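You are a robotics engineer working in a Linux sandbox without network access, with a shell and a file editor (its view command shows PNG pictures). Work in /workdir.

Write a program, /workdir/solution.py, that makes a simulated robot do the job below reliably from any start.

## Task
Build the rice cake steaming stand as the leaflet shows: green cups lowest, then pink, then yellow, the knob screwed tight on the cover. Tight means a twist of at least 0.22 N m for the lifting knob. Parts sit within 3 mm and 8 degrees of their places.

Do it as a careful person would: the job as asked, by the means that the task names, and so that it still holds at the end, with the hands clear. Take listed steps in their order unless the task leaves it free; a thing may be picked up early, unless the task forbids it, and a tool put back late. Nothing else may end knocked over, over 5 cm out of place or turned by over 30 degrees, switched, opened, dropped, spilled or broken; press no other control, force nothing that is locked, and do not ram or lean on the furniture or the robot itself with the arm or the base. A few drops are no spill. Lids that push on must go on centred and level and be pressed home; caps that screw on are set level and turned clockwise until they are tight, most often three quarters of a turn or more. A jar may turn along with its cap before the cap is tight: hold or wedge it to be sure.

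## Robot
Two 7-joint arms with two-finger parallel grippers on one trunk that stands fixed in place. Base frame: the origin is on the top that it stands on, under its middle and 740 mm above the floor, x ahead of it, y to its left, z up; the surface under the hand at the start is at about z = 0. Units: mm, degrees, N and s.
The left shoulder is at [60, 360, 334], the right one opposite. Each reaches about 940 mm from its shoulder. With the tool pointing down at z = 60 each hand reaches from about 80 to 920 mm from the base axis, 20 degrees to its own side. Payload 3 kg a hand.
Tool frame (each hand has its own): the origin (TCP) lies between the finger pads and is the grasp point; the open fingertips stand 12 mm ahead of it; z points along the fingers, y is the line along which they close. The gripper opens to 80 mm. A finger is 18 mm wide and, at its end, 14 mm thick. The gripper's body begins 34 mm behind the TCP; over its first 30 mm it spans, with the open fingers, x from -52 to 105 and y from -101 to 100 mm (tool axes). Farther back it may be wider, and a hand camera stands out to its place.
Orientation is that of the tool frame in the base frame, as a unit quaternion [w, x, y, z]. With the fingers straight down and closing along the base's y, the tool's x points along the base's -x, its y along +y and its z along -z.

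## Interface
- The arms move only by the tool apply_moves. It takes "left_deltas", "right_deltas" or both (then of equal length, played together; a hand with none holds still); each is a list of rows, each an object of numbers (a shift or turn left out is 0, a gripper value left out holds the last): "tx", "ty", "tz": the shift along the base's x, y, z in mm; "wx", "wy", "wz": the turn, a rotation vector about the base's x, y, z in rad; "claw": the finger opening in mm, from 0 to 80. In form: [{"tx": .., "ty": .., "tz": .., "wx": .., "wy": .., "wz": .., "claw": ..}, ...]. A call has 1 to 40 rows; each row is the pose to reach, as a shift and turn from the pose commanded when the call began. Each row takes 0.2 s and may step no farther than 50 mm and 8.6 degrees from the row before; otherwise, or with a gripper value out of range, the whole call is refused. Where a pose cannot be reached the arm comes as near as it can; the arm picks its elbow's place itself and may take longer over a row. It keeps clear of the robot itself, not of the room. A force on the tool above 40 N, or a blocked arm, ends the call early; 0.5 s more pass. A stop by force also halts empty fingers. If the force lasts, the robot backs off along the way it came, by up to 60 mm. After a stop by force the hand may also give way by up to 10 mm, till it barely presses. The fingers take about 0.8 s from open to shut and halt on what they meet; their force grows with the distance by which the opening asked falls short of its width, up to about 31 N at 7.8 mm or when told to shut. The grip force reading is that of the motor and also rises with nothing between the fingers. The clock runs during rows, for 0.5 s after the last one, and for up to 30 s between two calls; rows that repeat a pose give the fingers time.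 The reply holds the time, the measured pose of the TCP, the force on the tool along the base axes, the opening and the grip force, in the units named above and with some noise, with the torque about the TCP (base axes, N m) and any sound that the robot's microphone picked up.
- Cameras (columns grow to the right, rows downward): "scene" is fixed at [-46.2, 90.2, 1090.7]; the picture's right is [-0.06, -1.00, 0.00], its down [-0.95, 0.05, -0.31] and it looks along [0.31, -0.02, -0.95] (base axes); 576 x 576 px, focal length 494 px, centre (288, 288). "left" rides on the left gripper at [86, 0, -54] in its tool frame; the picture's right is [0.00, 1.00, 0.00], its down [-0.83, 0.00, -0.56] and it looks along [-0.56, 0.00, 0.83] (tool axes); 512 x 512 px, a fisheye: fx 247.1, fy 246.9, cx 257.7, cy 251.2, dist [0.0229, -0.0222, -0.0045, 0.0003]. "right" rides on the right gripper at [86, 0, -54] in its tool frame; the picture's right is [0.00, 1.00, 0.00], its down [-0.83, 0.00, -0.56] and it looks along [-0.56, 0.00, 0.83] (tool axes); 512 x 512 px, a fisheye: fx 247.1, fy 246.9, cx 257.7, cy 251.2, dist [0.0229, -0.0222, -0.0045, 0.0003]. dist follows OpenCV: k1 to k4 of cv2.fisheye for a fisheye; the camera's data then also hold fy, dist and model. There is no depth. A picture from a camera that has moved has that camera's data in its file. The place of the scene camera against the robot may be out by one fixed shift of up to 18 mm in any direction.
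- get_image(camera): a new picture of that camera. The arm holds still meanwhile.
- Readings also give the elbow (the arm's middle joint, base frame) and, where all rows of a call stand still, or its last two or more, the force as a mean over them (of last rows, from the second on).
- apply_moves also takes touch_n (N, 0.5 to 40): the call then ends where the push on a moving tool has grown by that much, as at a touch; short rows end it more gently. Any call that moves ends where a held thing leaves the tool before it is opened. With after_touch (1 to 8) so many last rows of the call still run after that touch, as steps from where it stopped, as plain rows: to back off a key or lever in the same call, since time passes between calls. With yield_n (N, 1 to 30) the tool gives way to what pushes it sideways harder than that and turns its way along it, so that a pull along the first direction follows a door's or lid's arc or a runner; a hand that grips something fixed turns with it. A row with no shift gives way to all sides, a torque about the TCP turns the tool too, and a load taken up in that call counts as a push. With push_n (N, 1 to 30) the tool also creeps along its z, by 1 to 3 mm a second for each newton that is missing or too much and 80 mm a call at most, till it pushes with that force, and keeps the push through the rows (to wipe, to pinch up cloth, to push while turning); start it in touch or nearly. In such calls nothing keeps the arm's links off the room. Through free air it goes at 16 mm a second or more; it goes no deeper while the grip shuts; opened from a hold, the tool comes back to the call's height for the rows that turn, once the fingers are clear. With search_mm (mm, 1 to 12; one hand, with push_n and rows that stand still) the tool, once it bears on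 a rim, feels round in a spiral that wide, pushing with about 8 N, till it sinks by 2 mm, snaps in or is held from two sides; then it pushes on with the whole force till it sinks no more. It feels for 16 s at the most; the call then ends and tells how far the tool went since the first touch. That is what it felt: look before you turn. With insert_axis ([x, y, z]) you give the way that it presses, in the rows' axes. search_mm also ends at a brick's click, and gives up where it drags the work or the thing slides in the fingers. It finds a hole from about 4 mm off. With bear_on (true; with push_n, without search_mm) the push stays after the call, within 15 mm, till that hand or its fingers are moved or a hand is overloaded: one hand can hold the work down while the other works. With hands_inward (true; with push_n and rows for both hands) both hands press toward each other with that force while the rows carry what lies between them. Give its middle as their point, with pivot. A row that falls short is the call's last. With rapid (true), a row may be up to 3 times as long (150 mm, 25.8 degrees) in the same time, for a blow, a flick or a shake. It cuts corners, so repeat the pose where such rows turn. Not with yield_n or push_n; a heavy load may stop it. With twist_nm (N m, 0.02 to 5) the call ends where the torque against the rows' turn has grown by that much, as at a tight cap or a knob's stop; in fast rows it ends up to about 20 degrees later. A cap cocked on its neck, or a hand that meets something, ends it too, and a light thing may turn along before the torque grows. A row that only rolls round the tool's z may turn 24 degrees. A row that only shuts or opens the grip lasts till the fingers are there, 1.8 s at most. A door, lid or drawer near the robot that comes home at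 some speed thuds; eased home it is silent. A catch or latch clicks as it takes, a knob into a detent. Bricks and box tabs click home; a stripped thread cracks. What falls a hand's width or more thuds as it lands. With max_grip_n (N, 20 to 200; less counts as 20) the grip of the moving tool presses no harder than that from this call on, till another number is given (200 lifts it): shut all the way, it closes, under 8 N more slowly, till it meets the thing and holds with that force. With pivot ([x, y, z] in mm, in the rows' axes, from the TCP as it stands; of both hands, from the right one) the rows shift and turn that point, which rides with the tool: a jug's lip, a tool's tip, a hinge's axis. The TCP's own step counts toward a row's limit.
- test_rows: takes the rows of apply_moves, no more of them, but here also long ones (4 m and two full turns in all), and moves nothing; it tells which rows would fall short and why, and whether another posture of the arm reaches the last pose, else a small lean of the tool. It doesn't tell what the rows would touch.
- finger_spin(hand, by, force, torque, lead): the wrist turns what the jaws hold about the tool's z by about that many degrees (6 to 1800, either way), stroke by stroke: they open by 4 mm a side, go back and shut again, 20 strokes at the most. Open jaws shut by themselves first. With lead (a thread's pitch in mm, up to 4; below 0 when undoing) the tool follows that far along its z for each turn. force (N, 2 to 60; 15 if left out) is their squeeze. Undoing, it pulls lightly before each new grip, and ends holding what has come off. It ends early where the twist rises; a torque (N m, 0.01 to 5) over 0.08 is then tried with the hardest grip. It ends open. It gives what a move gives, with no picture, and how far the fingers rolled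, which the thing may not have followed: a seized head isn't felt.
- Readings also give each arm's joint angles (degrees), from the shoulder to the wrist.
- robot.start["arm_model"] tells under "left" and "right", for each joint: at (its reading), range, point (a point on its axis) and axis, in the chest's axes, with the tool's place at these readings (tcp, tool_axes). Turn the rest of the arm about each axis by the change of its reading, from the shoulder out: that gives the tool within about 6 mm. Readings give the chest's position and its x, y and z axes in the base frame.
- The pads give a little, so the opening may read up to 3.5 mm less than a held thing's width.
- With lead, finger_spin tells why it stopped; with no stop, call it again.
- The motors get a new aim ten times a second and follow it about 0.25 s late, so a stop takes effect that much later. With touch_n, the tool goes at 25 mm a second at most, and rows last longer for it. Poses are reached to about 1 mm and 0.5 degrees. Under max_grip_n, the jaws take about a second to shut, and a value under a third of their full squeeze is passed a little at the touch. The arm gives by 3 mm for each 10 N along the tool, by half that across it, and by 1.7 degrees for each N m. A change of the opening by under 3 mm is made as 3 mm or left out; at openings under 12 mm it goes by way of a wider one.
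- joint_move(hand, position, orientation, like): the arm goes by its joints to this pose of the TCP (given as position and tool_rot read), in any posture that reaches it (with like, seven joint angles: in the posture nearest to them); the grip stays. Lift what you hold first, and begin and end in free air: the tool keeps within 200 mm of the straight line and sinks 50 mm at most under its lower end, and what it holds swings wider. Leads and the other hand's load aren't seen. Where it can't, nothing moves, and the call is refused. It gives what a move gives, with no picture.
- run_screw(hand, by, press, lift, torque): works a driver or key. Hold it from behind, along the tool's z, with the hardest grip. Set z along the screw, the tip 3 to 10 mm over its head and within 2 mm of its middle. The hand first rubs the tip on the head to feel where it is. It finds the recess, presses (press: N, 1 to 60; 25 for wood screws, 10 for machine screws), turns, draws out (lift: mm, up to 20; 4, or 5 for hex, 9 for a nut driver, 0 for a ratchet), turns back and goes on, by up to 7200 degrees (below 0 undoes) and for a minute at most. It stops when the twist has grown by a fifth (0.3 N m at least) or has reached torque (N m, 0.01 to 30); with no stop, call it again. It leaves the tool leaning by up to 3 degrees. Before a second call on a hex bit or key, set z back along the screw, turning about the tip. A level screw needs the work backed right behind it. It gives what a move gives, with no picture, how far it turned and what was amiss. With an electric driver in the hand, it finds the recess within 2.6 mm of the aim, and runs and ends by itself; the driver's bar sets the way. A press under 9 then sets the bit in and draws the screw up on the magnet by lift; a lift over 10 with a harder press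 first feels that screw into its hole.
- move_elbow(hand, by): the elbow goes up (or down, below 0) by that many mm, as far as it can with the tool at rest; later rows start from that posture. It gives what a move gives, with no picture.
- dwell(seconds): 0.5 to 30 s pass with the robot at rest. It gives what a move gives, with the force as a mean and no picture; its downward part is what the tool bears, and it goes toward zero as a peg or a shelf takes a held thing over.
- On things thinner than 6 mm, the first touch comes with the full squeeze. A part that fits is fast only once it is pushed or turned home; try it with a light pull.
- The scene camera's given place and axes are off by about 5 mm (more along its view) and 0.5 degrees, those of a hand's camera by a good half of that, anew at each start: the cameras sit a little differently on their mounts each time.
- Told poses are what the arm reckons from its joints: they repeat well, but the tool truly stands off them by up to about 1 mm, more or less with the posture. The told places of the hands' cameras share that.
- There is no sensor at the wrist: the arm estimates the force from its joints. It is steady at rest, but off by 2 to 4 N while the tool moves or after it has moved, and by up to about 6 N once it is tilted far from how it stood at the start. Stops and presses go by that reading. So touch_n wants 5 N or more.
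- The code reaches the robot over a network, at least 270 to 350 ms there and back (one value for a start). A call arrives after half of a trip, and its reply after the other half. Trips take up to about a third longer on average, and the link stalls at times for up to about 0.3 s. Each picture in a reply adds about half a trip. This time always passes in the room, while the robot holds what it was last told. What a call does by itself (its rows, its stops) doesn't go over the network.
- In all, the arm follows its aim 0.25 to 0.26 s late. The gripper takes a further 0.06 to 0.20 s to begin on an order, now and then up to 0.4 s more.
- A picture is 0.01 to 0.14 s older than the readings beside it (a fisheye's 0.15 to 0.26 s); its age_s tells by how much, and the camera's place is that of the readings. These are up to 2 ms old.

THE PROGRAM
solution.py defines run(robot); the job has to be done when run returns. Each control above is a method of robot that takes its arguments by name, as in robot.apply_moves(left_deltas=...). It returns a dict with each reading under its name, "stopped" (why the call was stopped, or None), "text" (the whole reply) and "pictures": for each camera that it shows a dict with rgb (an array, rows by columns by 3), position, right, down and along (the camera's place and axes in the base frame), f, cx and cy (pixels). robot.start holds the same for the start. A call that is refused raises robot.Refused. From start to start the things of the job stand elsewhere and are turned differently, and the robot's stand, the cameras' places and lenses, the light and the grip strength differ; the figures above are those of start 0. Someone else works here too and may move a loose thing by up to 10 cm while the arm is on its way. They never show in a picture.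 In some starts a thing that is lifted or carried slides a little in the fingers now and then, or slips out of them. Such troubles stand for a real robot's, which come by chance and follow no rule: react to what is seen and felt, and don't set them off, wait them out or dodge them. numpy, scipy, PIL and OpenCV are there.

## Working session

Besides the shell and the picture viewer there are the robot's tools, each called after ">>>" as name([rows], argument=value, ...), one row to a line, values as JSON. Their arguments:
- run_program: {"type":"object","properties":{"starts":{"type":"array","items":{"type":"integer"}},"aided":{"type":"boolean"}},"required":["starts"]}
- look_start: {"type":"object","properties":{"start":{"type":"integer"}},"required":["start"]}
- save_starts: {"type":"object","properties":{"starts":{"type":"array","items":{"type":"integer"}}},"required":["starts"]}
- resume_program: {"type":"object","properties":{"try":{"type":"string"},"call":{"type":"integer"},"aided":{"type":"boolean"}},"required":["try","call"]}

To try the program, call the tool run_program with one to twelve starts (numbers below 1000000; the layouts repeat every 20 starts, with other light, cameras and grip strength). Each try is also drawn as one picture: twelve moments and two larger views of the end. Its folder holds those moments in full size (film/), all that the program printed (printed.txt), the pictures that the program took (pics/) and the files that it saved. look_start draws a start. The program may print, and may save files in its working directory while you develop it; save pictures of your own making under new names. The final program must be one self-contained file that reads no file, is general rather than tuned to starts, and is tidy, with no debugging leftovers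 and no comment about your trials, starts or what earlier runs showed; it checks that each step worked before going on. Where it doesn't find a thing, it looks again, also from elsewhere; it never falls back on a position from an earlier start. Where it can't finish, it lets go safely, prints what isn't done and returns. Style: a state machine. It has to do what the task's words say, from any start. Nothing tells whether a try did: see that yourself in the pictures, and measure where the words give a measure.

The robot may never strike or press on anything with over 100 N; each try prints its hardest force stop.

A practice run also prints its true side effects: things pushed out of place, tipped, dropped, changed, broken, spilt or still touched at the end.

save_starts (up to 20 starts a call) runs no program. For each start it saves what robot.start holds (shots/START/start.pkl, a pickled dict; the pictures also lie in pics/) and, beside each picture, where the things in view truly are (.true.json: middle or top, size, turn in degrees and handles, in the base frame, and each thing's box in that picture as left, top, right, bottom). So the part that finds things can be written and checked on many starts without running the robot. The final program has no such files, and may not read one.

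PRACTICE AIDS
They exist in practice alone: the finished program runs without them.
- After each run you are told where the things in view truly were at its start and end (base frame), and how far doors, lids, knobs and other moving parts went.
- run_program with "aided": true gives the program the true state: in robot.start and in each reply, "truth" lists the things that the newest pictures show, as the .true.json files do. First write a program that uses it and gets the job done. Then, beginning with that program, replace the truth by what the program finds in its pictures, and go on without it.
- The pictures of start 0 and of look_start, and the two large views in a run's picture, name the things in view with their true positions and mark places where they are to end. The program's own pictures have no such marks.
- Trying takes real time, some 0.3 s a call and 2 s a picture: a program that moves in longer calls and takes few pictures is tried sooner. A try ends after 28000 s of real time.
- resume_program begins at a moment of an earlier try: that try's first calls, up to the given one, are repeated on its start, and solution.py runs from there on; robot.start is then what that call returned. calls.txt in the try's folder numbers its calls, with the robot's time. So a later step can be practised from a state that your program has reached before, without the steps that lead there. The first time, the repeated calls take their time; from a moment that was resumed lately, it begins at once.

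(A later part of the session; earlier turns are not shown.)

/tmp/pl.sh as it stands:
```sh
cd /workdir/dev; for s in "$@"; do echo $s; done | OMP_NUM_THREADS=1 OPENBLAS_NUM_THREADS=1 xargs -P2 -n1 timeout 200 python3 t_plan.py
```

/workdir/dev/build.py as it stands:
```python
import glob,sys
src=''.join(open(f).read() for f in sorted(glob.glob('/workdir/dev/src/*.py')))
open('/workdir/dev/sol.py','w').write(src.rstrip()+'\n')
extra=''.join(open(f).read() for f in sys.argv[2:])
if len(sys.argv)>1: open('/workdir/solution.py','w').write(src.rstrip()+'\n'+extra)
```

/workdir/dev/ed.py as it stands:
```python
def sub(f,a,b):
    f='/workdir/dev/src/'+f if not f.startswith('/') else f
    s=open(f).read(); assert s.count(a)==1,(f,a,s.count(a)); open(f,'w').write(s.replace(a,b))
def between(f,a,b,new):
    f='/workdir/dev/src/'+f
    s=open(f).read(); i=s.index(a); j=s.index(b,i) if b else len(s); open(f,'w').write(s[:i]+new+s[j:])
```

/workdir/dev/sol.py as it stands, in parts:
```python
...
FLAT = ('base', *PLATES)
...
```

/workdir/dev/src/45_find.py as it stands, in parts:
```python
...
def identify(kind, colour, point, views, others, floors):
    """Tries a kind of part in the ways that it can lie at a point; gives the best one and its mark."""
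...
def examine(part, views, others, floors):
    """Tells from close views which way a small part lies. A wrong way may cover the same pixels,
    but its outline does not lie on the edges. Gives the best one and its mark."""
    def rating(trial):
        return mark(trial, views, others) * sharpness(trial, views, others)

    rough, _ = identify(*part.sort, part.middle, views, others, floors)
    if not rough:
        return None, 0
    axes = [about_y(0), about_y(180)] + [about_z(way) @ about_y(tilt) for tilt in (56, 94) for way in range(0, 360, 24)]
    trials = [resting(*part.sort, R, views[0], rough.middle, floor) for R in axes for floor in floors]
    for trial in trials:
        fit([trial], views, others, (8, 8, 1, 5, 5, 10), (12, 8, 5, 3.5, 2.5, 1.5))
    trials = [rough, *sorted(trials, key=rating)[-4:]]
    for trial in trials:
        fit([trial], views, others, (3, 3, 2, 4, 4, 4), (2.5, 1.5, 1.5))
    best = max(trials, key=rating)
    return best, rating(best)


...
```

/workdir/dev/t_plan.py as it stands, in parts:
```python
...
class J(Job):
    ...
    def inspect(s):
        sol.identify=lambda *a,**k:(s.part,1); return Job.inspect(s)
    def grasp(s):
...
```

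```bash
cd /workdir/dev; cat > /tmp/e.py <<'E'
from ed import *
F='45_find.py'
sub(F,'''    rough, _ = identify(*part.sort, part.middle, views, others, floors)
    if not rough:
        return None, 0
''','''    rough, sureness = identify(*part.sort, part.middle, views, others, floors)
    if not rough or part.kind in FLAT:
        return rough, sureness
''')
sub(F,"Tells from close views which way a small part lies. A wrong way may cover the same pixels,","Tells from close views which way a part lies. A wrong way may cover the same pixels,")
sub('/workdir/dev/t_plan.py','sol.identify=','sol.examine=')
E
PYTHONPATH=. python3 /tmp/e.py; python3 build.py x harness.py; time bash /tmp/pl.sh 1004 1051 1029 1002 1026 1036 1009 1012 1014 1025 1032 1052 1028 1037 1050 2>&1 | cut -c1-220
```

```text
1051 18 47s calls 338 trav 8054 slack 11 twist 153 r58 r203 r131 r160 l165 l55 r183 r123 r146 l1078[shift pink cup [ 211.3 -291.    10.4] tilt 55.0 yaw 0.0] r170 l468 r169 r69 r95 l282 r79 r81
1004 18 52s calls 371 trav 9274 slack 0 twist 154 r54 r174 l212 r206 l601[shift green cup [205.3 -58.   10.4] tilt 55.0 yaw 0.0] r137 l69 r193 r102 r162 l149 l494 r160 l102 r92 r642 r63 r90
1002 18 46s calls 314 trav 7597 slack 2 twist 109 r62 l230 r131 l233 r514 l49 l207 l127 r193 r99 r183 l195 r85 l123 r88 r60 r67
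1029 18 54s calls 367 trav 9330 slack 0 twist 104 r62 l208 r132 l546[shift green cup [ 211.3 -189.    10.4] tilt 55.0 yaw 0.0] l129 r562 l54 l199 r133 r171 l1016[shift pink cup [ 208.1 -265.    10.2] tilt 54.0 yaw 0.0] r
1026 18 53s calls 356 trav 9259 slack 10 twist 153 l82 r201 r142 l196 l149 r152 r189 l165 r116 r133 l435 r174 r74 r98 l105 l66 l529[shift knob [538.6 118.9   8.4] tilt 63.2 yaw 2.5] r69
1036 18 59s calls 384 trav 9552 slack 1 twist 148 r131 r212 r161 l190 l628[shift green cup [ 236.  -274.9   10.2] tilt 54.0 yaw 0.0] r103 l132 r198 r125 l158 l136 l455 r180 r78 l133 r452[shift yellow cup [205.3  63.   10
1009 18 52s calls 365 trav 9325 slack 0 twist 104 r62 l208 r132 l546[shift green cup [ 211.3 -189.    10.4] tilt 55.0 yaw 0.0] l129 r562 l54 l199 r133 r171 l1016[shift pink cup [ 208.1 -265.    10.2] tilt 54.0 yaw 0.0] r
1012 18 54s calls 309 trav 7104 slack 10 twist 71 r63 l224 l139 l188 l237 l30 l204 l126 r191 r104 r189 l196 r87 r189 l193 l34 l73
1014 18 73s calls 449 trav 12022 slack 10 twist 78 r56 l212 r187 l281 l543[shift green cup [ 205.3 -144.    10.4] tilt 55.0 yaw 0.0] r146 l58 l192 r185 r137 l1144[shift pink cup [ 211.1 -334.    10.2] tilt 54.0 yaw 0.0] 
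1025 18 74s calls 398 trav 10204 slack 0 twist 164 l103 l240 r224 l364[shift green cup [ 198.6 -173.2    0. ] tilt 0.0 yaw -0.1] r164 l822[shift green cup [ 197. -275.   21.] tilt 90.0 yaw 0.0] r175 l71 l216 l140 r157 r1
1032 18 53s calls 313 trav 7379 slack 10 twist 96 r63 l224 l138 l188 l237 l30 l204 l126 l196 r148 r189 l196 r94 r189 l193 l34 l73
1052 18 52s calls 313 trav 7373 slack 10 twist 96 r63 l224 l138 l188 l237 l30 l204 l126 l196 r148 r189 l196 r94 r189 l193 l34 l73
1028 18 42s calls 319 trav 8020 slack 0 twist 164 r62 l217 r142 r152 l189 l33 l186 l138 r194 r800 r86 l197 r104 l132 l119 l40 l101
1037 18 49s calls 349 trav 8489 slack 4 twist 97 r62 l218 l140 r183 r235 l47 l191 r120 l166 r127 r447[shift tier [215.1 289.5  13.6] tilt 10.0 yaw 3.8] l47 l193 l105 r191 r1181[shift yellow cup [ 206.2 -374.     8.2] til
1050 18 48s calls 313 trav 7350 slack 1 twist 104 r62 l250 r141 l206 r507 l53 l210 r134 r163 l168 r178 l200 l100 l122 r95 r57 r84
real	7m2.174s
user	13m7.153s
sys	0m2.623s
```

```bash
cd /workdir/dev; ls; wc -l src/*; ls /workdir/runs | tail -5
```

```text
build.py
cam.py
data.py
ed.py
exp1.py
exp2.py
harness.py
ik.py
kin.py
lg
lk.py
m1.py
m2.py
m3.py
m4.py
meas.py
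mini.py
mont.py
mosaic.py
resume.txt
sb
sol.py
src
t_1.py
t_3.py
t_4.py
t_5.py
t_8.py
t_ag.py
t_au.py
t_b.py
t_bore.py
t_c.py
t_c2.py
t_c3.py
t_c4.py
t_c5.py
t_cal.py
t_cal2.py
t_cal3.py
t_cup.py
t_d15.py
t_dbg.py
t_dbg2.py
t_find.py
t_find2.py
t_k.py
t_lay.py
t_mount.py
t_nw.py
t_pc.py
t_pl.py
t_plan.py
t_prof.py
t_r.py
t_r2.py
t_rel.py
t_rel2.py
t_rf.py
t_rod.py
t_s7.py
t_seat.py
t_self.py
t_self2.py
t_self3.py
t_self4.py
t_tip.py
t_tip2.py
t_tw.py
t_y.py
tv.py
  194 src/10_base.py
   83 src/20_arm.py
  102 src/30_room.py
  352 src/40_vision.py
  203 src/45_find.py
  297 src/50_hand.py
  118 src/55_grasps.py
  635 src/60_job.py
 1984 total
037_start28
038_start28
039_start28
040_start28
041_start28
```

```bash
cd /workdir/dev; cat harness.py; cat build.py; cat resume.txt; python3 build.py x harness.py; wc /workdir/solution.py
```

```text
# ======== dev harness ========
import pickle as _pk, time as _time, os as _os, glob as _glob, traceback as _tb
def _desc(p): return f'{p.name} {np.round(p.pose.p,1).tolist()} t{p.pose.tilt:.1f} y{wrap(p.pose.yaw,90):.1f}'
def _log(*a,**k):
    with open('log.txt','a') as f: _print(*a,file=f,**k)
class _Robot:
    def __init__(s,r): s.r=r; s.n=0; s.start=r.start; s.Refused=r.Refused; s.job=None; s.state=''
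    def __getattr__(s,k):
        f=getattr(s.r,k)
        def g(**a):
            s.n+=1
            try: rep=f(**a)
            except s.r.Refused as e:
                _log(s.n,k,'REFUSED',e,{x:np.round(v,1).tolist() if isinstance(v,list) and not isinstance(v[0],dict) else '' for x,v in a.items()}); s.n-=1; raise
            if k=='get_image':
                _log(s.n,'look',a['camera'])
                with open('looks.pkl','ab') as o: _pk.dump((s.n,s.state,a['camera'],_pk.dumps(s.job),rep.get('truth')),o)
            elif 'clock' in rep:
                h=a.get('hand') or ('left' if 'left_deltas' in a else 'right' if 'right_deltas' in a else s.job.hand.name)
                ex=[l[:150] for l in rep['text'].split('\n') if l.strip() and not l.startswith(('clock','left_','right_','chest','left joints','right joints','truth'))]
                last={x:round(v,2) for x,v in a[h+'_deltas'][-1].items() if abs(v)>.005 or x=='claw'} if h+'_deltas' in a else (np.round(a['like']).astype(int).tolist() if 'like' in a else a)
                _log(s.n,f"{rep['clock']:.0f}s",k[:5],h[0],last,'->',list(rep[h+'_position']),np.round(rep[h+'_joint angles']).astype(int).tolist(),'g',rep[h+'_finger_gap'],'F',list(rep[h+'_wrist_force']),'T',rep[h+'_wrist_torque'][2],*ex)
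            return rep
        return g
Hand.__getstate__=lambda s:{k:({x:y for x,y in v.items() if x not in('pictures','arm_model','truth')} if k=='readings' else v) for k,v in s.__dict__.items() if k!='robot'}
_mark=mark
def _wrap(name):
    f=getattr(Job,name)
    def g(self):
        r=self.hands['left'].robot; r.state=name
        _log(f'--- {name} @{r.n} step {len(self.stack)}')
        with open('states.pkl','ab') as o: _pk.dump((r.n,name,self.hands['left'].readings['clock'],_pk.dumps(self)),o)
        t=_time.process_time()
        try: return f(self)
        except Setback as e:
            _log('!!! setback',e); raise
        finally:
            dt=_time.process_time()-t
            if dt>1.5: _log(f'    cpu {dt:.1f}')
            if name=='calibrate': _log('   ',*[f'{np.round(h.camera.mount.p,1)} {np.round(turn_of(h.camera.mount.R),2)}' for h in self.hands.values()],_desc(self.stack[0]) if self.stack else '')
            if name=='survey': _log('   ',*map(_desc,self.parts),sep=' | ')
            if name in('inspect','approach'): _log('   ',_desc(self.part))
            if name=='carry' and self.hand.load: _log('    load',_desc(self.hand.load),'rod',_desc(self.stack[0]),'top',_desc([p for p in self.stack if p.kind in FLAT][-1]))
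            if name=='audit': _print(f'audit {len(self.stack)} skew {self.skew:.1f}',*[f'{norm(self.astray(c)):.1f}' for c in self.stack[-4:]])
            if name=='release': _log('   ',_desc(self.stack[-1]))
    g.__name__=name; setattr(Job,name,g)
for _n in 'clear orient calibrate survey choose inspect approach grasp carry seat thread release audit square put_aside screw straddle tighten review finish recover give_up'.split():
    if hasattr(Job,_n): _wrap(_n)
def _stream(f):
    with open(f,'rb') as o:
        while True:
            try: yield _pk.load(o)
            except EOFError: return
_print=print
def print(*a,**k):
    if k or not str(a[0]).startswith('The '): _print(*a,**k)
def _mark_logged(part,views,others):
    import sys
    m=_mark(part,views,others); c=sys._getframe(1).f_code.co_name
    if c not in('rated','sight_load','sight_stand'): _log(f'    mark[{c}] {m:.2f} {_desc(part)}')
    return m
mark=_mark_logged
def run(robot):
    import sys,types
    mod=types.ModuleType('sol'); mod.__dict__.update(globals()); sys.modules['sol']=mod
    for c in (Job,Hand,Camera,Pose,Part,Room,Reach,Plan): c.__module__='sol'
    r=_Robot(robot); t0=_time.time()
    if robot.start['clock']>0:
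        src,name=open('/workdir/dev/resume.txt').read().split()[:2]
        n,_,_,blob=min((x for x in _stream(f'/workdir/runs/{src}/states.pkl') if x[1]==name),key=lambda x:abs(x[2]-robot.start['clock']))
        job=_pk.loads(blob); readings=dict(job.hands['left'].readings); readings.update(robot.start); r.n=n
        for h in job.hands.values(): h.robot=r; h.readings=readings; h.__dict__.setdefault('trail',[h.joints])
        state=getattr(job,name); job.room.__dict__.setdefault('leeway',0); job.room.__dict__.setdefault('camera',job.room.__dict__.get('tripod'))
        class _R: start=dict(readings,pictures={'scene':{'position':job.room.camera}})
        for k,v in Job(_R).__dict__.items(): job.__dict__.setdefault(k,v)
    else:
        job=Job(r); state=job.clear
    r.job=job
    if robot.start['clock']>0:
        w=open('/workdir/dev/resume.txt').read().split()[2:]
        if w: exec(' '.join(w),dict(globals(),job=job))
    try: job.run(state)
    except Exception: _print(_tb.format_exc()[-1500:])
    _print(f'calls {r.n} clock {job.hand.readings["clock"]} real {_time.time()-t0:.0f} cpu {_time.process_time():.0f} step {len(job.stack)}')
import glob,sys
src=''.join(open(f).read() for f in sorted(glob.glob('/workdir/dev/src/*.py')))
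open('/workdir/dev/sol.py','w').write(src.rstrip()+'\n')
extra=''.join(open(f).read() for f in sys.argv[2:])
if len(sys.argv)>1: open('/workdir/solution.py','w').write(src.rstrip()+'\n'+extra)
031_start28 audit exec(open('/tmp/hook.py').read())
  2069  12256 101535 /workdir/solution.py
```

>>> run_program(starts=[43,46,47,51,54,59])

```text
start 43: the program ran to its end; ended at 1119 s after 568 calls; force stops 0; side effects: none; picture: runs/042_start43/film.png
truly, at the start (base frame, mm): steaming tier middle [279.0, 385.0, 36.0], turned -176.0 degrees; green cake cup middle [370.0, -163.0, 29.0], turned -90.0 degrees; green cake cup middle [232.0, -67.0, 29.0], turned -88.0 degrees; green cake cup middle [509.0, -251.0, 29.0], turned 90.0 degrees; green cake cup middle [197.0, -279.0, 16.0], turned 41.0 degrees; steaming tier middle [464.0, 348.0, 36.0], turned 84.0 degrees; pink cake cup middle [455.0, -85.0, 29.0], turned -90.0 degrees; pink cake cup middle [198.0, -186.0, 16.0], turned 170.0 degrees; pink cake cup middle [409.0, -403.0, 15.0], turned -84.0 degrees; pink cake cup middle [431.0, -163.0, 29.0], turned -94.0 degrees; steaming tier middle [295.0, 218.0, 36.0], turned -90.0 degrees; yellow cake cup middle [200.0, -354.0, 19.0], turned -17.0 degrees; yellow cake cup middle [479.0, -308.0, 29.0], turned -173.0 degrees; yellow cake cup middle [370.0, -85.0, 29.0], turned -90.0 degrees; yellow cake cup middle [372.0, -278.0, 29.0], turned 71.0 degrees; drip cover middle [503.0, 174.0, 25.0], turned 6.0 degrees
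truly, at the end (base frame, mm): steaming tier middle [305.0, 49.0, 146.0], turned 89.0 degrees; green cake cup middle [340.0, 83.0, 42.0], turned -37.0 degrees; steaming tier middle [305.0, 49.0, 102.0], turned 89.0 degrees; pink cake cup middle [339.0, 82.0, 86.0], turned -100.0 degrees; steaming tier middle [305.0, 49.0, 58.0], turned -91.0 degrees; yellow cake cup middle [340.0, 83.0, 130.0], turned 84.0 degrees; drip cover middle [305.0, 49.0, 179.0], turned 1.0 degrees; lifting knob middle [305.0, 50.0, 203.0], turned -147.0 degrees; snake plant middle [610.0, -690.0, 250.0], turned -60.0 degrees
audit 6 skew -0.0 0.3 0.5 0.4 0.6
Setback: the pink cup is not where it was.
audit 11 skew 0.7 0.7 1.1 0.4 0.9
Setback: the yellow cup is not where it was.
audit 16 skew -0.4 0.3 0.6 0.7 0.8
calls 568 clock 1118.8 real 1669 cpu 90 step 18

start 46: the program ran to its end; ended at 1057 s after 531 calls; force stops 0; side effects: none; picture: runs/042_start46/film.png
truly, at the start (base frame, mm): steaming tier middle [278.0, 452.0, 36.0], turned 86.0 degrees; green cake cup middle [475.0, 37.0, 29.0], turned 161.0 degrees; green cake cup middle [198.0, 19.0, 16.0], turned -124.0 degrees; green cake cup middle [502.0, -194.0, 29.0], turned -169.0 degrees; green cake cup middle [219.0, -257.0, 29.0], turned 101.0 degrees; steaming tier middle [528.0, 458.0, 36.0], turned 107.0 degrees; pink cake cup middle [434.0, -52.0, 29.0], turned -178.0 degrees; pink cake cup middle [307.0, -169.0, 29.0], turned 78.0 degrees; pink cake cup middle [370.0, -269.0, 29.0], turned -90.0 degrees; pink cake cup middle [404.0, -367.0, 15.0], turned -122.0 degrees; steaming tier middle [218.0, 270.0, 36.0], turned -99.0 degrees; yellow cake cup middle [238.0, -53.0, 29.0],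 turned 2.0 degrees; yellow cake cup middle [502.0, -309.0, 29.0], turned 30.0 degrees; yellow cake cup middle [350.0, -35.0, 29.0], turned 150.0 degrees; yellow cake cup middle [370.0, -191.0, 29.0], turned -90.0 degrees; drip cover middle [496.0, 273.0, 25.0], turned 178.0 degrees
truly, at the end (base frame, mm): steaming tier middle [305.0, 99.0, 146.0], turned 1.0 degrees; green cake cup middle [272.0, 66.0, 42.0], turned 128.0 degrees; green cake cup middle [339.0, 66.0, 42.0], turned -36.0 degrees; steaming tier middle [306.0, 99.0, 58.0], turned 90.0 degrees; pink cake cup middle [340.0, 133.0, 86.0], turned 123.0 degrees; pink cake cup middle [272.0, 65.0, 86.0], turned 95.0 degrees; pink cake cup middle [340.0, 65.0, 86.0], turned -107.0 degrees; steaming tier middle [305.0, 99.0, 102.0], turned -180.0 degrees; yellow cake cup middle [339.0, 66.0, 130.0], turned 58.0 degrees; yellow cake cup middle [273.0, 65.0, 130.0], turned 36.0 degrees; yellow cake cup middle [340.0, 133.0, 130.0], turned -44.0 degrees; drip cover middle [306.0, 99.0, 179.0], turned -179.0 degrees; lifting knob middle [305.0, 100.0, 203.0], turned 150.0 degrees; snake plant middle [610.0, -640.0, 250.0], turned -60.0 degrees
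audit 6 skew 0.1 0.5 0.6 1.1 1.0
audit 11 skew -1.0 0.4 0.6 1.4 2.3
audit 11 skew -0.6 0.6 0.6 1.5 0.5
Setback: something slipped out of the left hand.
audit 16 skew 0.4 0.3 0.4 1.1 0.9
calls 530 clock 1056.6 real 1630 cpu 91 step 18

start 47: the program ran to its end; ended at 1026 s after 527 calls; force stops 0; side effects: none; picture: runs/042_start47/film.png
truly, at the start (base frame, mm): steaming tier middle [204.0, 608.0, 34.0], turned -116.0 degrees; green cake cup middle [429.0, 26.0, 29.0], turned 47.0 degrees; green cake cup middle [187.0, 179.0, 15.0], turned 155.0 degrees; green cake cup middle [370.0, -185.0, 19.0], turned 120.0 degrees; green cake cup middle [283.0, -189.0, 20.0], turned -180.0 degrees; steaming tier middle [529.0, 596.0, 36.0], turned -12.0 degrees; pink cake cup middle [373.0, 134.0, 29.0], turned 37.0 degrees; pink cake cup middle [474.0, -197.0, 15.0], turned 10.0 degrees; pink cake cup middle [460.0, 96.0, 29.0], turned 86.0 degrees; steaming tier middle [295.0, 418.0, 36.0], turned -90.0 degrees; yellow cake cup middle [232.0, 28.0, 29.0], turned -96.0 degrees; yellow cake cup middle [435.0, -60.0, 29.0], turned -104.0 degrees; yellow cake cup middle [457.0, 187.0, 29.0], turned 56.0 degrees; yellow cake cup middle [370.0, -41.0, 29.0], turned -90.0 degrees; drip cover middle [457.0, 418.0, 25.0], turned -90.0 degrees; lifting knob middle [551.0, 259.0, 14.0], turned -17.0 degrees
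truly, at the end (base frame, mm): steaming tier middle [306.0, 250.0, 102.0], turned 179.0 degrees; green cake cup middle [271.0, 217.0, 42.0], turned -109.0 degrees; green cake cup middle [273.0, 284.0, 42.0], turned -108.0 degrees; green cake cup middle [340.0, 215.0, 42.0], turned -22.0 degrees; steaming tier middle [306.0, 250.0, 58.0], turned -91.0 degrees; pink cake cup middle [274.0, 286.0, 86.0], turned -136.0 degrees; pink cake cup middle [339.0, 217.0, 86.0], turned 135.0 degrees; pink cake cup middle [341.0, 284.0, 86.0], turned 174.0 degrees; steaming tier middle [306.0, 250.0, 146.0], turned -91.0 degrees; yellow cake cup middle [340.0, 215.0, 130.0], turned -120.0 degrees; yellow cake cup middle [274.0, 285.0, 130.0], turned 69.0 degrees; yellow cake cup middle [342.0, 284.0, 130.0], turned -6.0 degrees; drip cover middle [306.0, 250.0, 179.0], turned 178.0 degrees; lifting knob middle [306.0, 251.0, 203.0], turned 153.0 degrees; snake plant middle [610.0, -490.0, 250.0], turned -60.0 degrees
audit 6 skew -0.3 0.6 0.8 0.7 0.9
audit 11 skew -0.4 0.1 0.8 0.3 1.2
audit 16 skew 0.1 0.6 0.7 0.5 0.7
calls 526 clock 1025.4 real 1587 cpu 90 step 18

start 51: the program ran to its end; ended at 1116 s after 571 calls; force stops 0; side effects: none; picture: runs/042_start51/film.png
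truly, at the start (base frame, mm): steaming tier middle [265.0, 440.0, 36.0], turned -2.0 degrees; green cake cup middle [496.0, -311.0, 29.0], turned -101.0 degrees; green cake cup middle [223.0, -115.0, 29.0], turned 22.0 degrees; green cake cup middle [371.0, -411.0, 15.0], turned 156.0 degrees; green cake cup middle [300.0, -281.0, 29.0], turned -160.0 degrees; steaming tier middle [447.0, 428.0, 36.0], turned 12.0 degrees; pink cake cup middle [463.0, -47.0, 29.0], turned 86.0 degrees; pink cake cup middle [199.0, -291.0, 19.0], turned -110.0 degrees; pink cake cup middle [474.0, -232.0, 29.0], turned 43.0 degrees; pink cake cup middle [482.0, -143.0, 29.0], turned -93.0 degrees; steaming tier middle [295.0, 218.0, 36.0], turned -90.0 degrees; yellow cake cup middle [199.0, -366.0, 16.0], turned -173.0 degrees; yellow cake cup middle [422.0, -324.0, 29.0], turned -166.0 degrees; yellow cake cup middle [363.0, -62.0, 29.0], turned -156.0 degrees; yellow cake cup middle [370.0, -241.0, 29.0], turned -90.0 degrees; drip cover middle [513.0, 150.0, 25.0], turned -169.0 degrees
truly, at the end (base frame, mm): steaming tier middle [306.0, 50.0, 146.0], turned 179.0 degrees; green cake cup middle [341.0, 83.0, 42.0], turned 82.0 degrees; green cake cup middle [273.0, 17.0, 42.0], turned 71.0 degrees; green cake cup middle [340.0, 16.0, 42.0], turned 73.0 degrees; steaming tier middle [306.0, 50.0, 102.0], turned -1.0 degrees; pink cake cup middle [341.0, 15.0, 86.0], turned -178.0 degrees; pink cake cup middle [273.0, 17.0, 86.0], turned -141.0 degrees; pink cake cup middle [340.0, 83.0, 86.0], turned 70.0 degrees; steaming tier middle [306.0, 50.0, 58.0], turned -91.0 degrees; yellow cake cup middle [340.0, 16.0, 130.0], turned 151.0 degrees; yellow cake cup middle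 [272.0, 16.0, 130.0], turned 98.0 degrees; drip cover middle [306.0, 50.0, 179.0], turned -180.0 degrees; lifting knob middle [306.0, 50.0, 203.0], turned -118.0 degrees; snake plant middle [610.0, -690.0, 250.0], turned -60.0 degrees
audit 6 skew 0.1 0.2 0.6 1.3 1.0
audit 11 skew 0.3 0.4 1.2 1.3 0.6
Setback: the left hand fell short.
Setback: the left hand fell short.
audit 16 skew -0.3 0.7 0.9 0.7 0.5
calls 567 clock 1115.5 real 1674 cpu 92 step 18

start 54: the program ran to its end; ended at 1357 s after 658 calls; force stops 0; side effects: none; picture: runs/042_start54/film.png
truly, at the start (base frame, mm): steaming tier middle [285.0, 380.0, 36.0], turned 96.0 degrees; green cake cup middle [350.0, -228.0, 29.0], turned -96.0 degrees; green cake cup middle [193.0, -144.0, 19.0], turned 42.0 degrees; green cake cup middle [448.0, -297.0, 29.0], turned -81.0 degrees; green cake cup middle [304.0, -438.0, 16.0], turned 98.0 degrees; steaming tier middle [541.0, 351.0, 35.0], turned -87.0 degrees; pink cake cup middle [447.0, -194.0, 29.0], turned 33.0 degrees; pink cake cup middle [199.0, -334.0, 19.0], turned -163.0 degrees; pink cake cup middle [481.0, -437.0, 16.0], turned -146.0 degrees; pink cake cup middle [457.0, -68.0, 29.0], turned -78.0 degrees; steaming tier middle [295.0, 168.0, 36.0], turned -90.0 degrees; yellow cake cup middle [247.0, -245.0, 29.0], turned -128.0 degrees; yellow cake cup middle [377.0, -303.0, 29.0], turned 16.0 degrees; yellow cake cup middle [371.0, -442.0, 19.0], turned 132.0 degrees; yellow cake cup middle [340.0, -111.0, 29.0], turned -57.0 degrees; drip cover middle [520.0, 148.0, 25.0], turned 14.0 degrees
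truly, at the end (base frame, mm): steaming tier middle [306.0, 0.0, 146.0], turned 89.0 degrees; green cake cup middle [272.0, 35.0, 42.0], turned -178.0 degrees; steaming tier middle [307.0, 0.0, 102.0], turned -91.0 degrees; pink cake cup middle [273.0, 35.0, 86.0], turned 169.0 degrees; steaming tier middle [307.0, 0.0, 58.0], turned 179.0 degrees; yellow cake cup middle [273.0, 34.0, 130.0], turned -103.0 degrees; drip cover middle [306.0, 0.0, 179.0], turned 0.0 degrees; lifting knob middle [306.0, 0.0, 203.0], turned -154.0 degrees
Setback: something slipped out of the right hand.
audit 6 skew 0.1 0.4 0.7 0.6 0.8
audit 11 skew -0.7 0.7 1.0 0.5 0.7
audit 16 skew -1.3 1.3 1.2 1.0 1.3
calls 658 clock 1356.6 real 1913 cpu 138 step 18

start 59: the program ran to its end; ended at 951 s after 486 calls; force stops 0; side effects: none; picture: runs/042_start59/film.png
truly, at the start (base frame, mm): steaming tier middle [255.0, 378.0, 35.0], turned -122.0 degrees; green cake cup middle [433.0, -127.0, 29.0], turned -173.0 degrees; green cake cup middle [231.0, -178.0, 29.0], turned -15.0 degrees; green cake cup middle [497.0, -356.0, 29.0], turned 75.0 degrees; green cake cup middle [285.0, -419.0, 29.0], turned -90.0 degrees; steaming tier middle [507.0, 328.0, 36.0], turned -152.0 degrees; pink cake cup middle [400.0, -191.0, 29.0], turned 173.0 degrees; pink cake cup middle [200.0, -467.0, 16.0], turned 179.0 degrees; pink cake cup middle [425.0, -493.0, 15.0], turned 146.0 degrees; pink cake cup middle [361.0, -270.0, 29.0], turned 129.0 degrees; steaming tier middle [205.0, 158.0, 35.0], turned -108.0 degrees; yellow cake cup middle [248.0, -351.0, 29.0], turned -131.0 degrees; yellow cake cup middle [455.0, -419.0, 29.0], turned -90.0 degrees; yellow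 cake cup middle [357.0, -413.0, 29.0], turned 58.0 degrees; yellow cake cup middle [432.0, -324.0, 29.0], turned 17.0 degrees; drip cover middle [514.0, 101.0, 25.0], turned 89.0 degrees
truly, at the end (base frame, mm): steaming tier middle [305.0, -49.0, 146.0], turned 0.0 degrees; green cake cup middle [271.0, -15.0, 42.0], turned 32.0 degrees; steaming tier middle [305.0, -49.0, 58.0], turned 180.0 degrees; pink cake cup middle [271.0, -16.0, 86.0], turned -47.0 degrees; steaming tier middle [306.0, -49.0, 102.0], turned -90.0 degrees; yellow cake cup middle [272.0, -16.0, 130.0], turned -57.0 degrees; yellow cake cup middle [339.0, -16.0, 130.0], turned 22.0 degrees; yellow cake cup middle [338.0, -84.0, 130.0], turned 53.0 degrees; yellow cake cup middle [271.0, -83.0, 130.0], turned 162.0 degrees; drip cover middle [305.0, -49.0, 179.0], turned 89.0 degrees; lifting knob middle [305.0, -49.0, 203.0], turned 15.0 degrees; glazed planter middle [620.0, 700.0, 85.0], turned -90.0 degrees
audit 6 skew -0.0 0.2 0.7 0.4 0.6
audit 11 skew -0.5 1.1 1.0 0.8 0.8
audit 16 skew -0.2 0.6 1.2 1.0 1.2
calls 485 clock 950.6 real 1514 cpu 67 step 18
```

```bash
cd /workdir/runs; for s in 43 46 47 51 54 59; do echo == $s; grep -n -A14 -- '--- tighten' 042_start$s/log.txt | tail -16 | cut -c1-260 | grep -v look | tail -9; done; ls 042_start43
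```

```text
== 43
1111-558 1100s apply l {'wz': -0.24} -> [305.5, 50.1, 214.6] [27, -17, 26, 155, 12, 41, 24] g 32.3 F [-2.9, 1.8, 11.3] T 0.46
1112-559 1102s apply l {'claw': 48.0} -> [305.5, 50.2, 214.6] [27, -17, 26, 155, 12, 41, 24] g 48.3 F [-0.2, -1.1, -0.7] T -0.01
1113---- review @559 step 18
1114-560 1103s apply l {'tz': 50.0} -> [304.3, 50.5, 260.7] [27, -23, 25, 152, 12, 50, 23] g 48.3 F [0.3, -0.9, -1.5] T 0.01
1115-561 1104s apply l {'tx': 1.2, 'ty': -0.3, 'tz': 3.9, 'wx': -0.01, 'wz': 0.02} -> [306.3, 49.7, 264.3] [27, -23, 24, 152, 13, 50, 23] g 48.3 F [-0.5, -1.1, -1.3] T -0.03
1116-562 1106s joint l [27, -23, 20, 152, 22, 53, -23] -> [311.7, 62.8, 262.2] [28, -23, 19, 152, 22, 52, -23] g 48.3 F [-0.8, -1.4, 1.7] T -0.04
1117-563 1109s joint l [26, -23, 15, 153, 32, 55, -70] -> [317.4, 71.5, 263.8] [26, -22, 15, 152, 32, 55, -70] g 48.3 F [-0.8, -0.9, 0.4] T -0.02
1118-564 1111s joint l [26, -22, 10, 153, 41, 58, -117] -> [324.5, 77.3, 268.2] [28, -22, 8, 153, 40, 57, -117] g 48.3 F [0.9, -0.8, 2.1] T 0.01
1120-    mark[review] 0.76 knob [304.9, 50.7, 190.9] t0.3 y-0.2
== 46
945-524 1046s apply r {'wz': -0.24} -> [305.2, 100.8, 214.1] [29, 6, 33, 131, -5, 44, -42] g 32.2 F [-1.8, -3.0, 8.8] T 0.3
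946-525 1048s apply r {'claw': 48.0} -> [305.1, 100.8, 214.0] [29, 6, 33, 131, -5, 44, -42] g 48.2 F [-0.5, -0.6, 1.7] T -0.06
947---- review @525 step 18
948-526 1049s apply r {'tz': 50.0} -> [304.8, 100.4, 260.3] [29, 1, 34, 129, -1, 50, -45] g 48.2 F [0.1, -1.6, 0.7] T -0.07
949-527 1050s apply r {'tx': 0.3, 'ty': 0.4, 'tz': 3.7, 'wz': 0.01} -> [305.4, 100.8, 264.8] [29, 0, 34, 129, 0, 51, -45] g 48.2 F [-0.1, -1.6, 0.8] T -0.12
950-528 1053s joint r [70, -13, -10, 156, -9, 7, 7] -> [290.0, 70.1, 268.0] [69, -13, -9, 156, -8, 7, 6] g 48.2 F [1.1, -0.7, 0.0] T 0.0
952-    mark[review] 0.80 knob [305.3, 99.3, 190.5] t0.2 y0.4
953---- finish @529 step 18
954-530 1057s joint r [0, -34, -35, 141, -20, 68, 17] -> [366.0, -616.6, 358.9] [-1, -33, -34, 141, -19, 68, 17] g 48.2 F [0.5, -1.3, -0.1] T -0.21
== 47
944-517 1010s apply r {'wz': -0.24} -> [307.0, 251.0, 212.7] [27, 37, 49, 99, -32, 59, -134] g 32.5 F [1.1, -2.2, 10.1] T 0.15
945-518 1012s apply r {'claw': 48.0} -> [307.0, 251.0, 212.6] [27, 37, 49, 99, -32, 59, -134] g 48.3 F [-0.3, -1.0, 1.2] T -0.11
946---- review @518 step 18
947-519 1013s apply r {'tz': 50.0} -> [305.2, 250.1, 257.4] [25, 33, 51, 97, -28, 64, -135] g 48.3 F [2.2, -1.0, -1.0] T -0.08
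948-520 1014s apply r {'tx': 1.8, 'ty': 0.9, 'tz': 5.2, 'wz': 0.01} -> [307.1, 251.4, 262.9] [25, 33, 51, 96, -28, 64, -136] g 48.3 F [0.4, -2.5, 0.1] T -0.18
949-521 1016s joint r [24, 25, 51, 94, -21, 71, -129] -> [317.4, 234.9, 335.1] [24, 25, 51, 94, -20, 70, -129] g 48.3 F [-2.6, -0.4, 1.4] T -0.12
950-522 1018s joint r [27, 20, 45, 106, -20, 51, -81] -> [307.3, 244.9, 301.1] [28, 20, 43, 106, -19, 51, -82] g 48.3 F [0.3, -1.8, 0.4] T 0.07
951-523 1020s joint r [29, 15, 40, 118, -19, 32, -34] -> [301.0, 238.5, 277.7] [32, 15, 38, 118, -18, 31, -34] g 48.3 F [-0.2, -1.4, 1.3] T 0.17
952-524 1022s joint r [32, 10, 34, 129, -19, 13, 14] -> [294.6, 218.7, 268.5] [34, 10, 33, 129, -18, 13, 13] g 48.3 F [-1.5, 0.5, 1.1] T 0.09
== 51
1006-561 1106s apply r {'wz': -0.24} -> [306.0, 50.9, 214.0] [30, -2, 29, 140, 1, 42, -30] g 32.3 F [-4.6, -4.9, 11.7] T 0.24
1007-562 1108s apply r {'claw': 48.0} -> [305.9, 50.8, 213.9] [30, -2, 29, 140, 1, 42, -30] g 48.2 F [-1.9, -1.2, 1.0] T -0.05
1008---- review @562 step 18
1009-563 1109s apply r {'tz': 50.0} -> [305.9, 51.1, 259.6] [30, -7, 29, 138, 4, 49, -33] g 48.2 F [-0.1, 0.5, -1.1] T -0.18
1010-564 1111s apply r {'ty': -0.3, 'tz': 4.3} -> [305.6, 51.0, 263.4] [30, -8, 29, 137, 5, 50, -33] g 48.2 F [0.0, -1.0, -1.1] T -0.07
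1011-565 1112s joint r [43, -18, 17, 153, 11, 27, -8] -> [295.6, 33.1, 274.0] [43, -18, 18, 153, 11, 27, -8] g 48.2 F [-0.3, 1.6, -0.1] T 0.0
1013-    mark[review] 0.76 knob [305.7, 49.7, 191.0] t0.4 y-1.0
1014---- finish @566 step 18
1015-567 1116s joint r [0, -34, -35, 141, -20, 68, 17] -> [366.0, -617.6, 359.3] [-2, -33, -34, 141, -19, 68, 16] g 48.2 F [0.2, -0.3, 0.6] T -0.07
== 54
1474-651 1345s apply l {'wz': -0.24} -> [306.0, 0.5, 215.0] [34, -9, 22, 148, 6, 40, -35] g 31.9 F [-4.1, -0.3, 9.9] T 0.21
1475-652 1347s apply l {'claw': 48.0} -> [306.0, 0.6, 214.9] [34, -9, 22, 148, 6, 40, -35] g 47.8 F [-1.1, -3.3, -0.4] T -0.09
1476---- review @652 step 18
1477-653 1348s apply l {'tz': 50.0} -> [305.5, 0.9, 260.4] [35, -15, 21, 146, 8, 48, -37] g 47.8 F [-0.7, -3.1, 0.9] T -0.11
1478-654 1349s apply l {'tx': 0.5, 'ty': -0.3, 'tz': 4.5, 'wz': 0.01} -> [306.9, -0.3, 265.5] [34, -15, 21, 145, 8, 49, -36] g 47.8 F [-0.1, -1.4, 0.4] T -0.18
1479-655 1351s joint l [35, -28, 24, 160, 21, 29, -15] -> [294.7, 16.6, 274.7] [35, -28, 23, 160, 21, 29, -15] g 47.8 F [0.8, -2.5, 0.1] T -0.05
1481-    mark[review] 0.64 knob [306.2, 0.2, 191.2] t0.1 y0.5
1482---- finish @656 step 18
1483-657 1355s joint l [12, -36, -13, 150, -6, 52, 7] -> [461.8, 366.7, 373.4] [13, -36, -14, 150, -7, 52, 8] g 47.8 F [-0.2, -1.9, -0.7] T 0.1
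== 59
767-477 937s apply r {'wz': -0.24} -> [304.2, -49.4, 213.7] [49, -15, 3, 155, 2, 40, -137] g 32.0 F [-0.2, -4.9, 9.7] T 0.35 head pan, tilt: [0.2, 62.3]
768-478 939s apply r {'claw': 48.0} -> [304.2, -49.5, 213.6] [49, -15, 3, 155, 2, 40, -137] g 47.9 F [1.3, -1.5, 1.3] T -0.12 head pan, tilt: [0.2, 62.3]
769---- review @478 step 18
770-479 940s apply r {'tz': 50.0} -> [304.2, -49.9, 260.3] [49, -21, 3, 152, 2, 49, -136] g 47.9 F [0.4, -0.7, -0.6] T -0.23 head pan, tilt: [0.2, 62.3]
771-480 941s apply r {'ty': 0.4, 'tz': 3.3, 'wz': 0.02} -> [304.2, -48.9, 263.9] [49, -21, 3, 152, 2, 49, -137] g 47.9 F [0.2, -1.7, 2.2] T -0.15 head pan, tilt: [0.2, 62.3]
772-481 944s joint r [41, -22, -5, 154, 36, 54, -113] -> [324.2, -76.2, 268.3] [41, -22, -5, 154, 36, 54, -113] g 47.9 F [-0.1, 0.2, 1.3] T -0.12 head pan, tilt: [0.2, 62.3]
774-    mark[review] 0.81 knob [305.1, -49.3, 190.4] t0.2 y0.2
775---- finish @482 step 18
776-483 946s joint r [24, -30, -20, 149, 12, 61, -65] -> [431.4, -285.5, 323.6] [24, -30, -20, 149, 13, 61, -66] g 47.9 F [-1.0, -1.8, 0.5] T -0.23 head pan, tilt: [0.2, 62.3]
calls.txt
film
film.png
log.txt
looks.pkl
pics
printed.txt
solution.py
states.pkl
```

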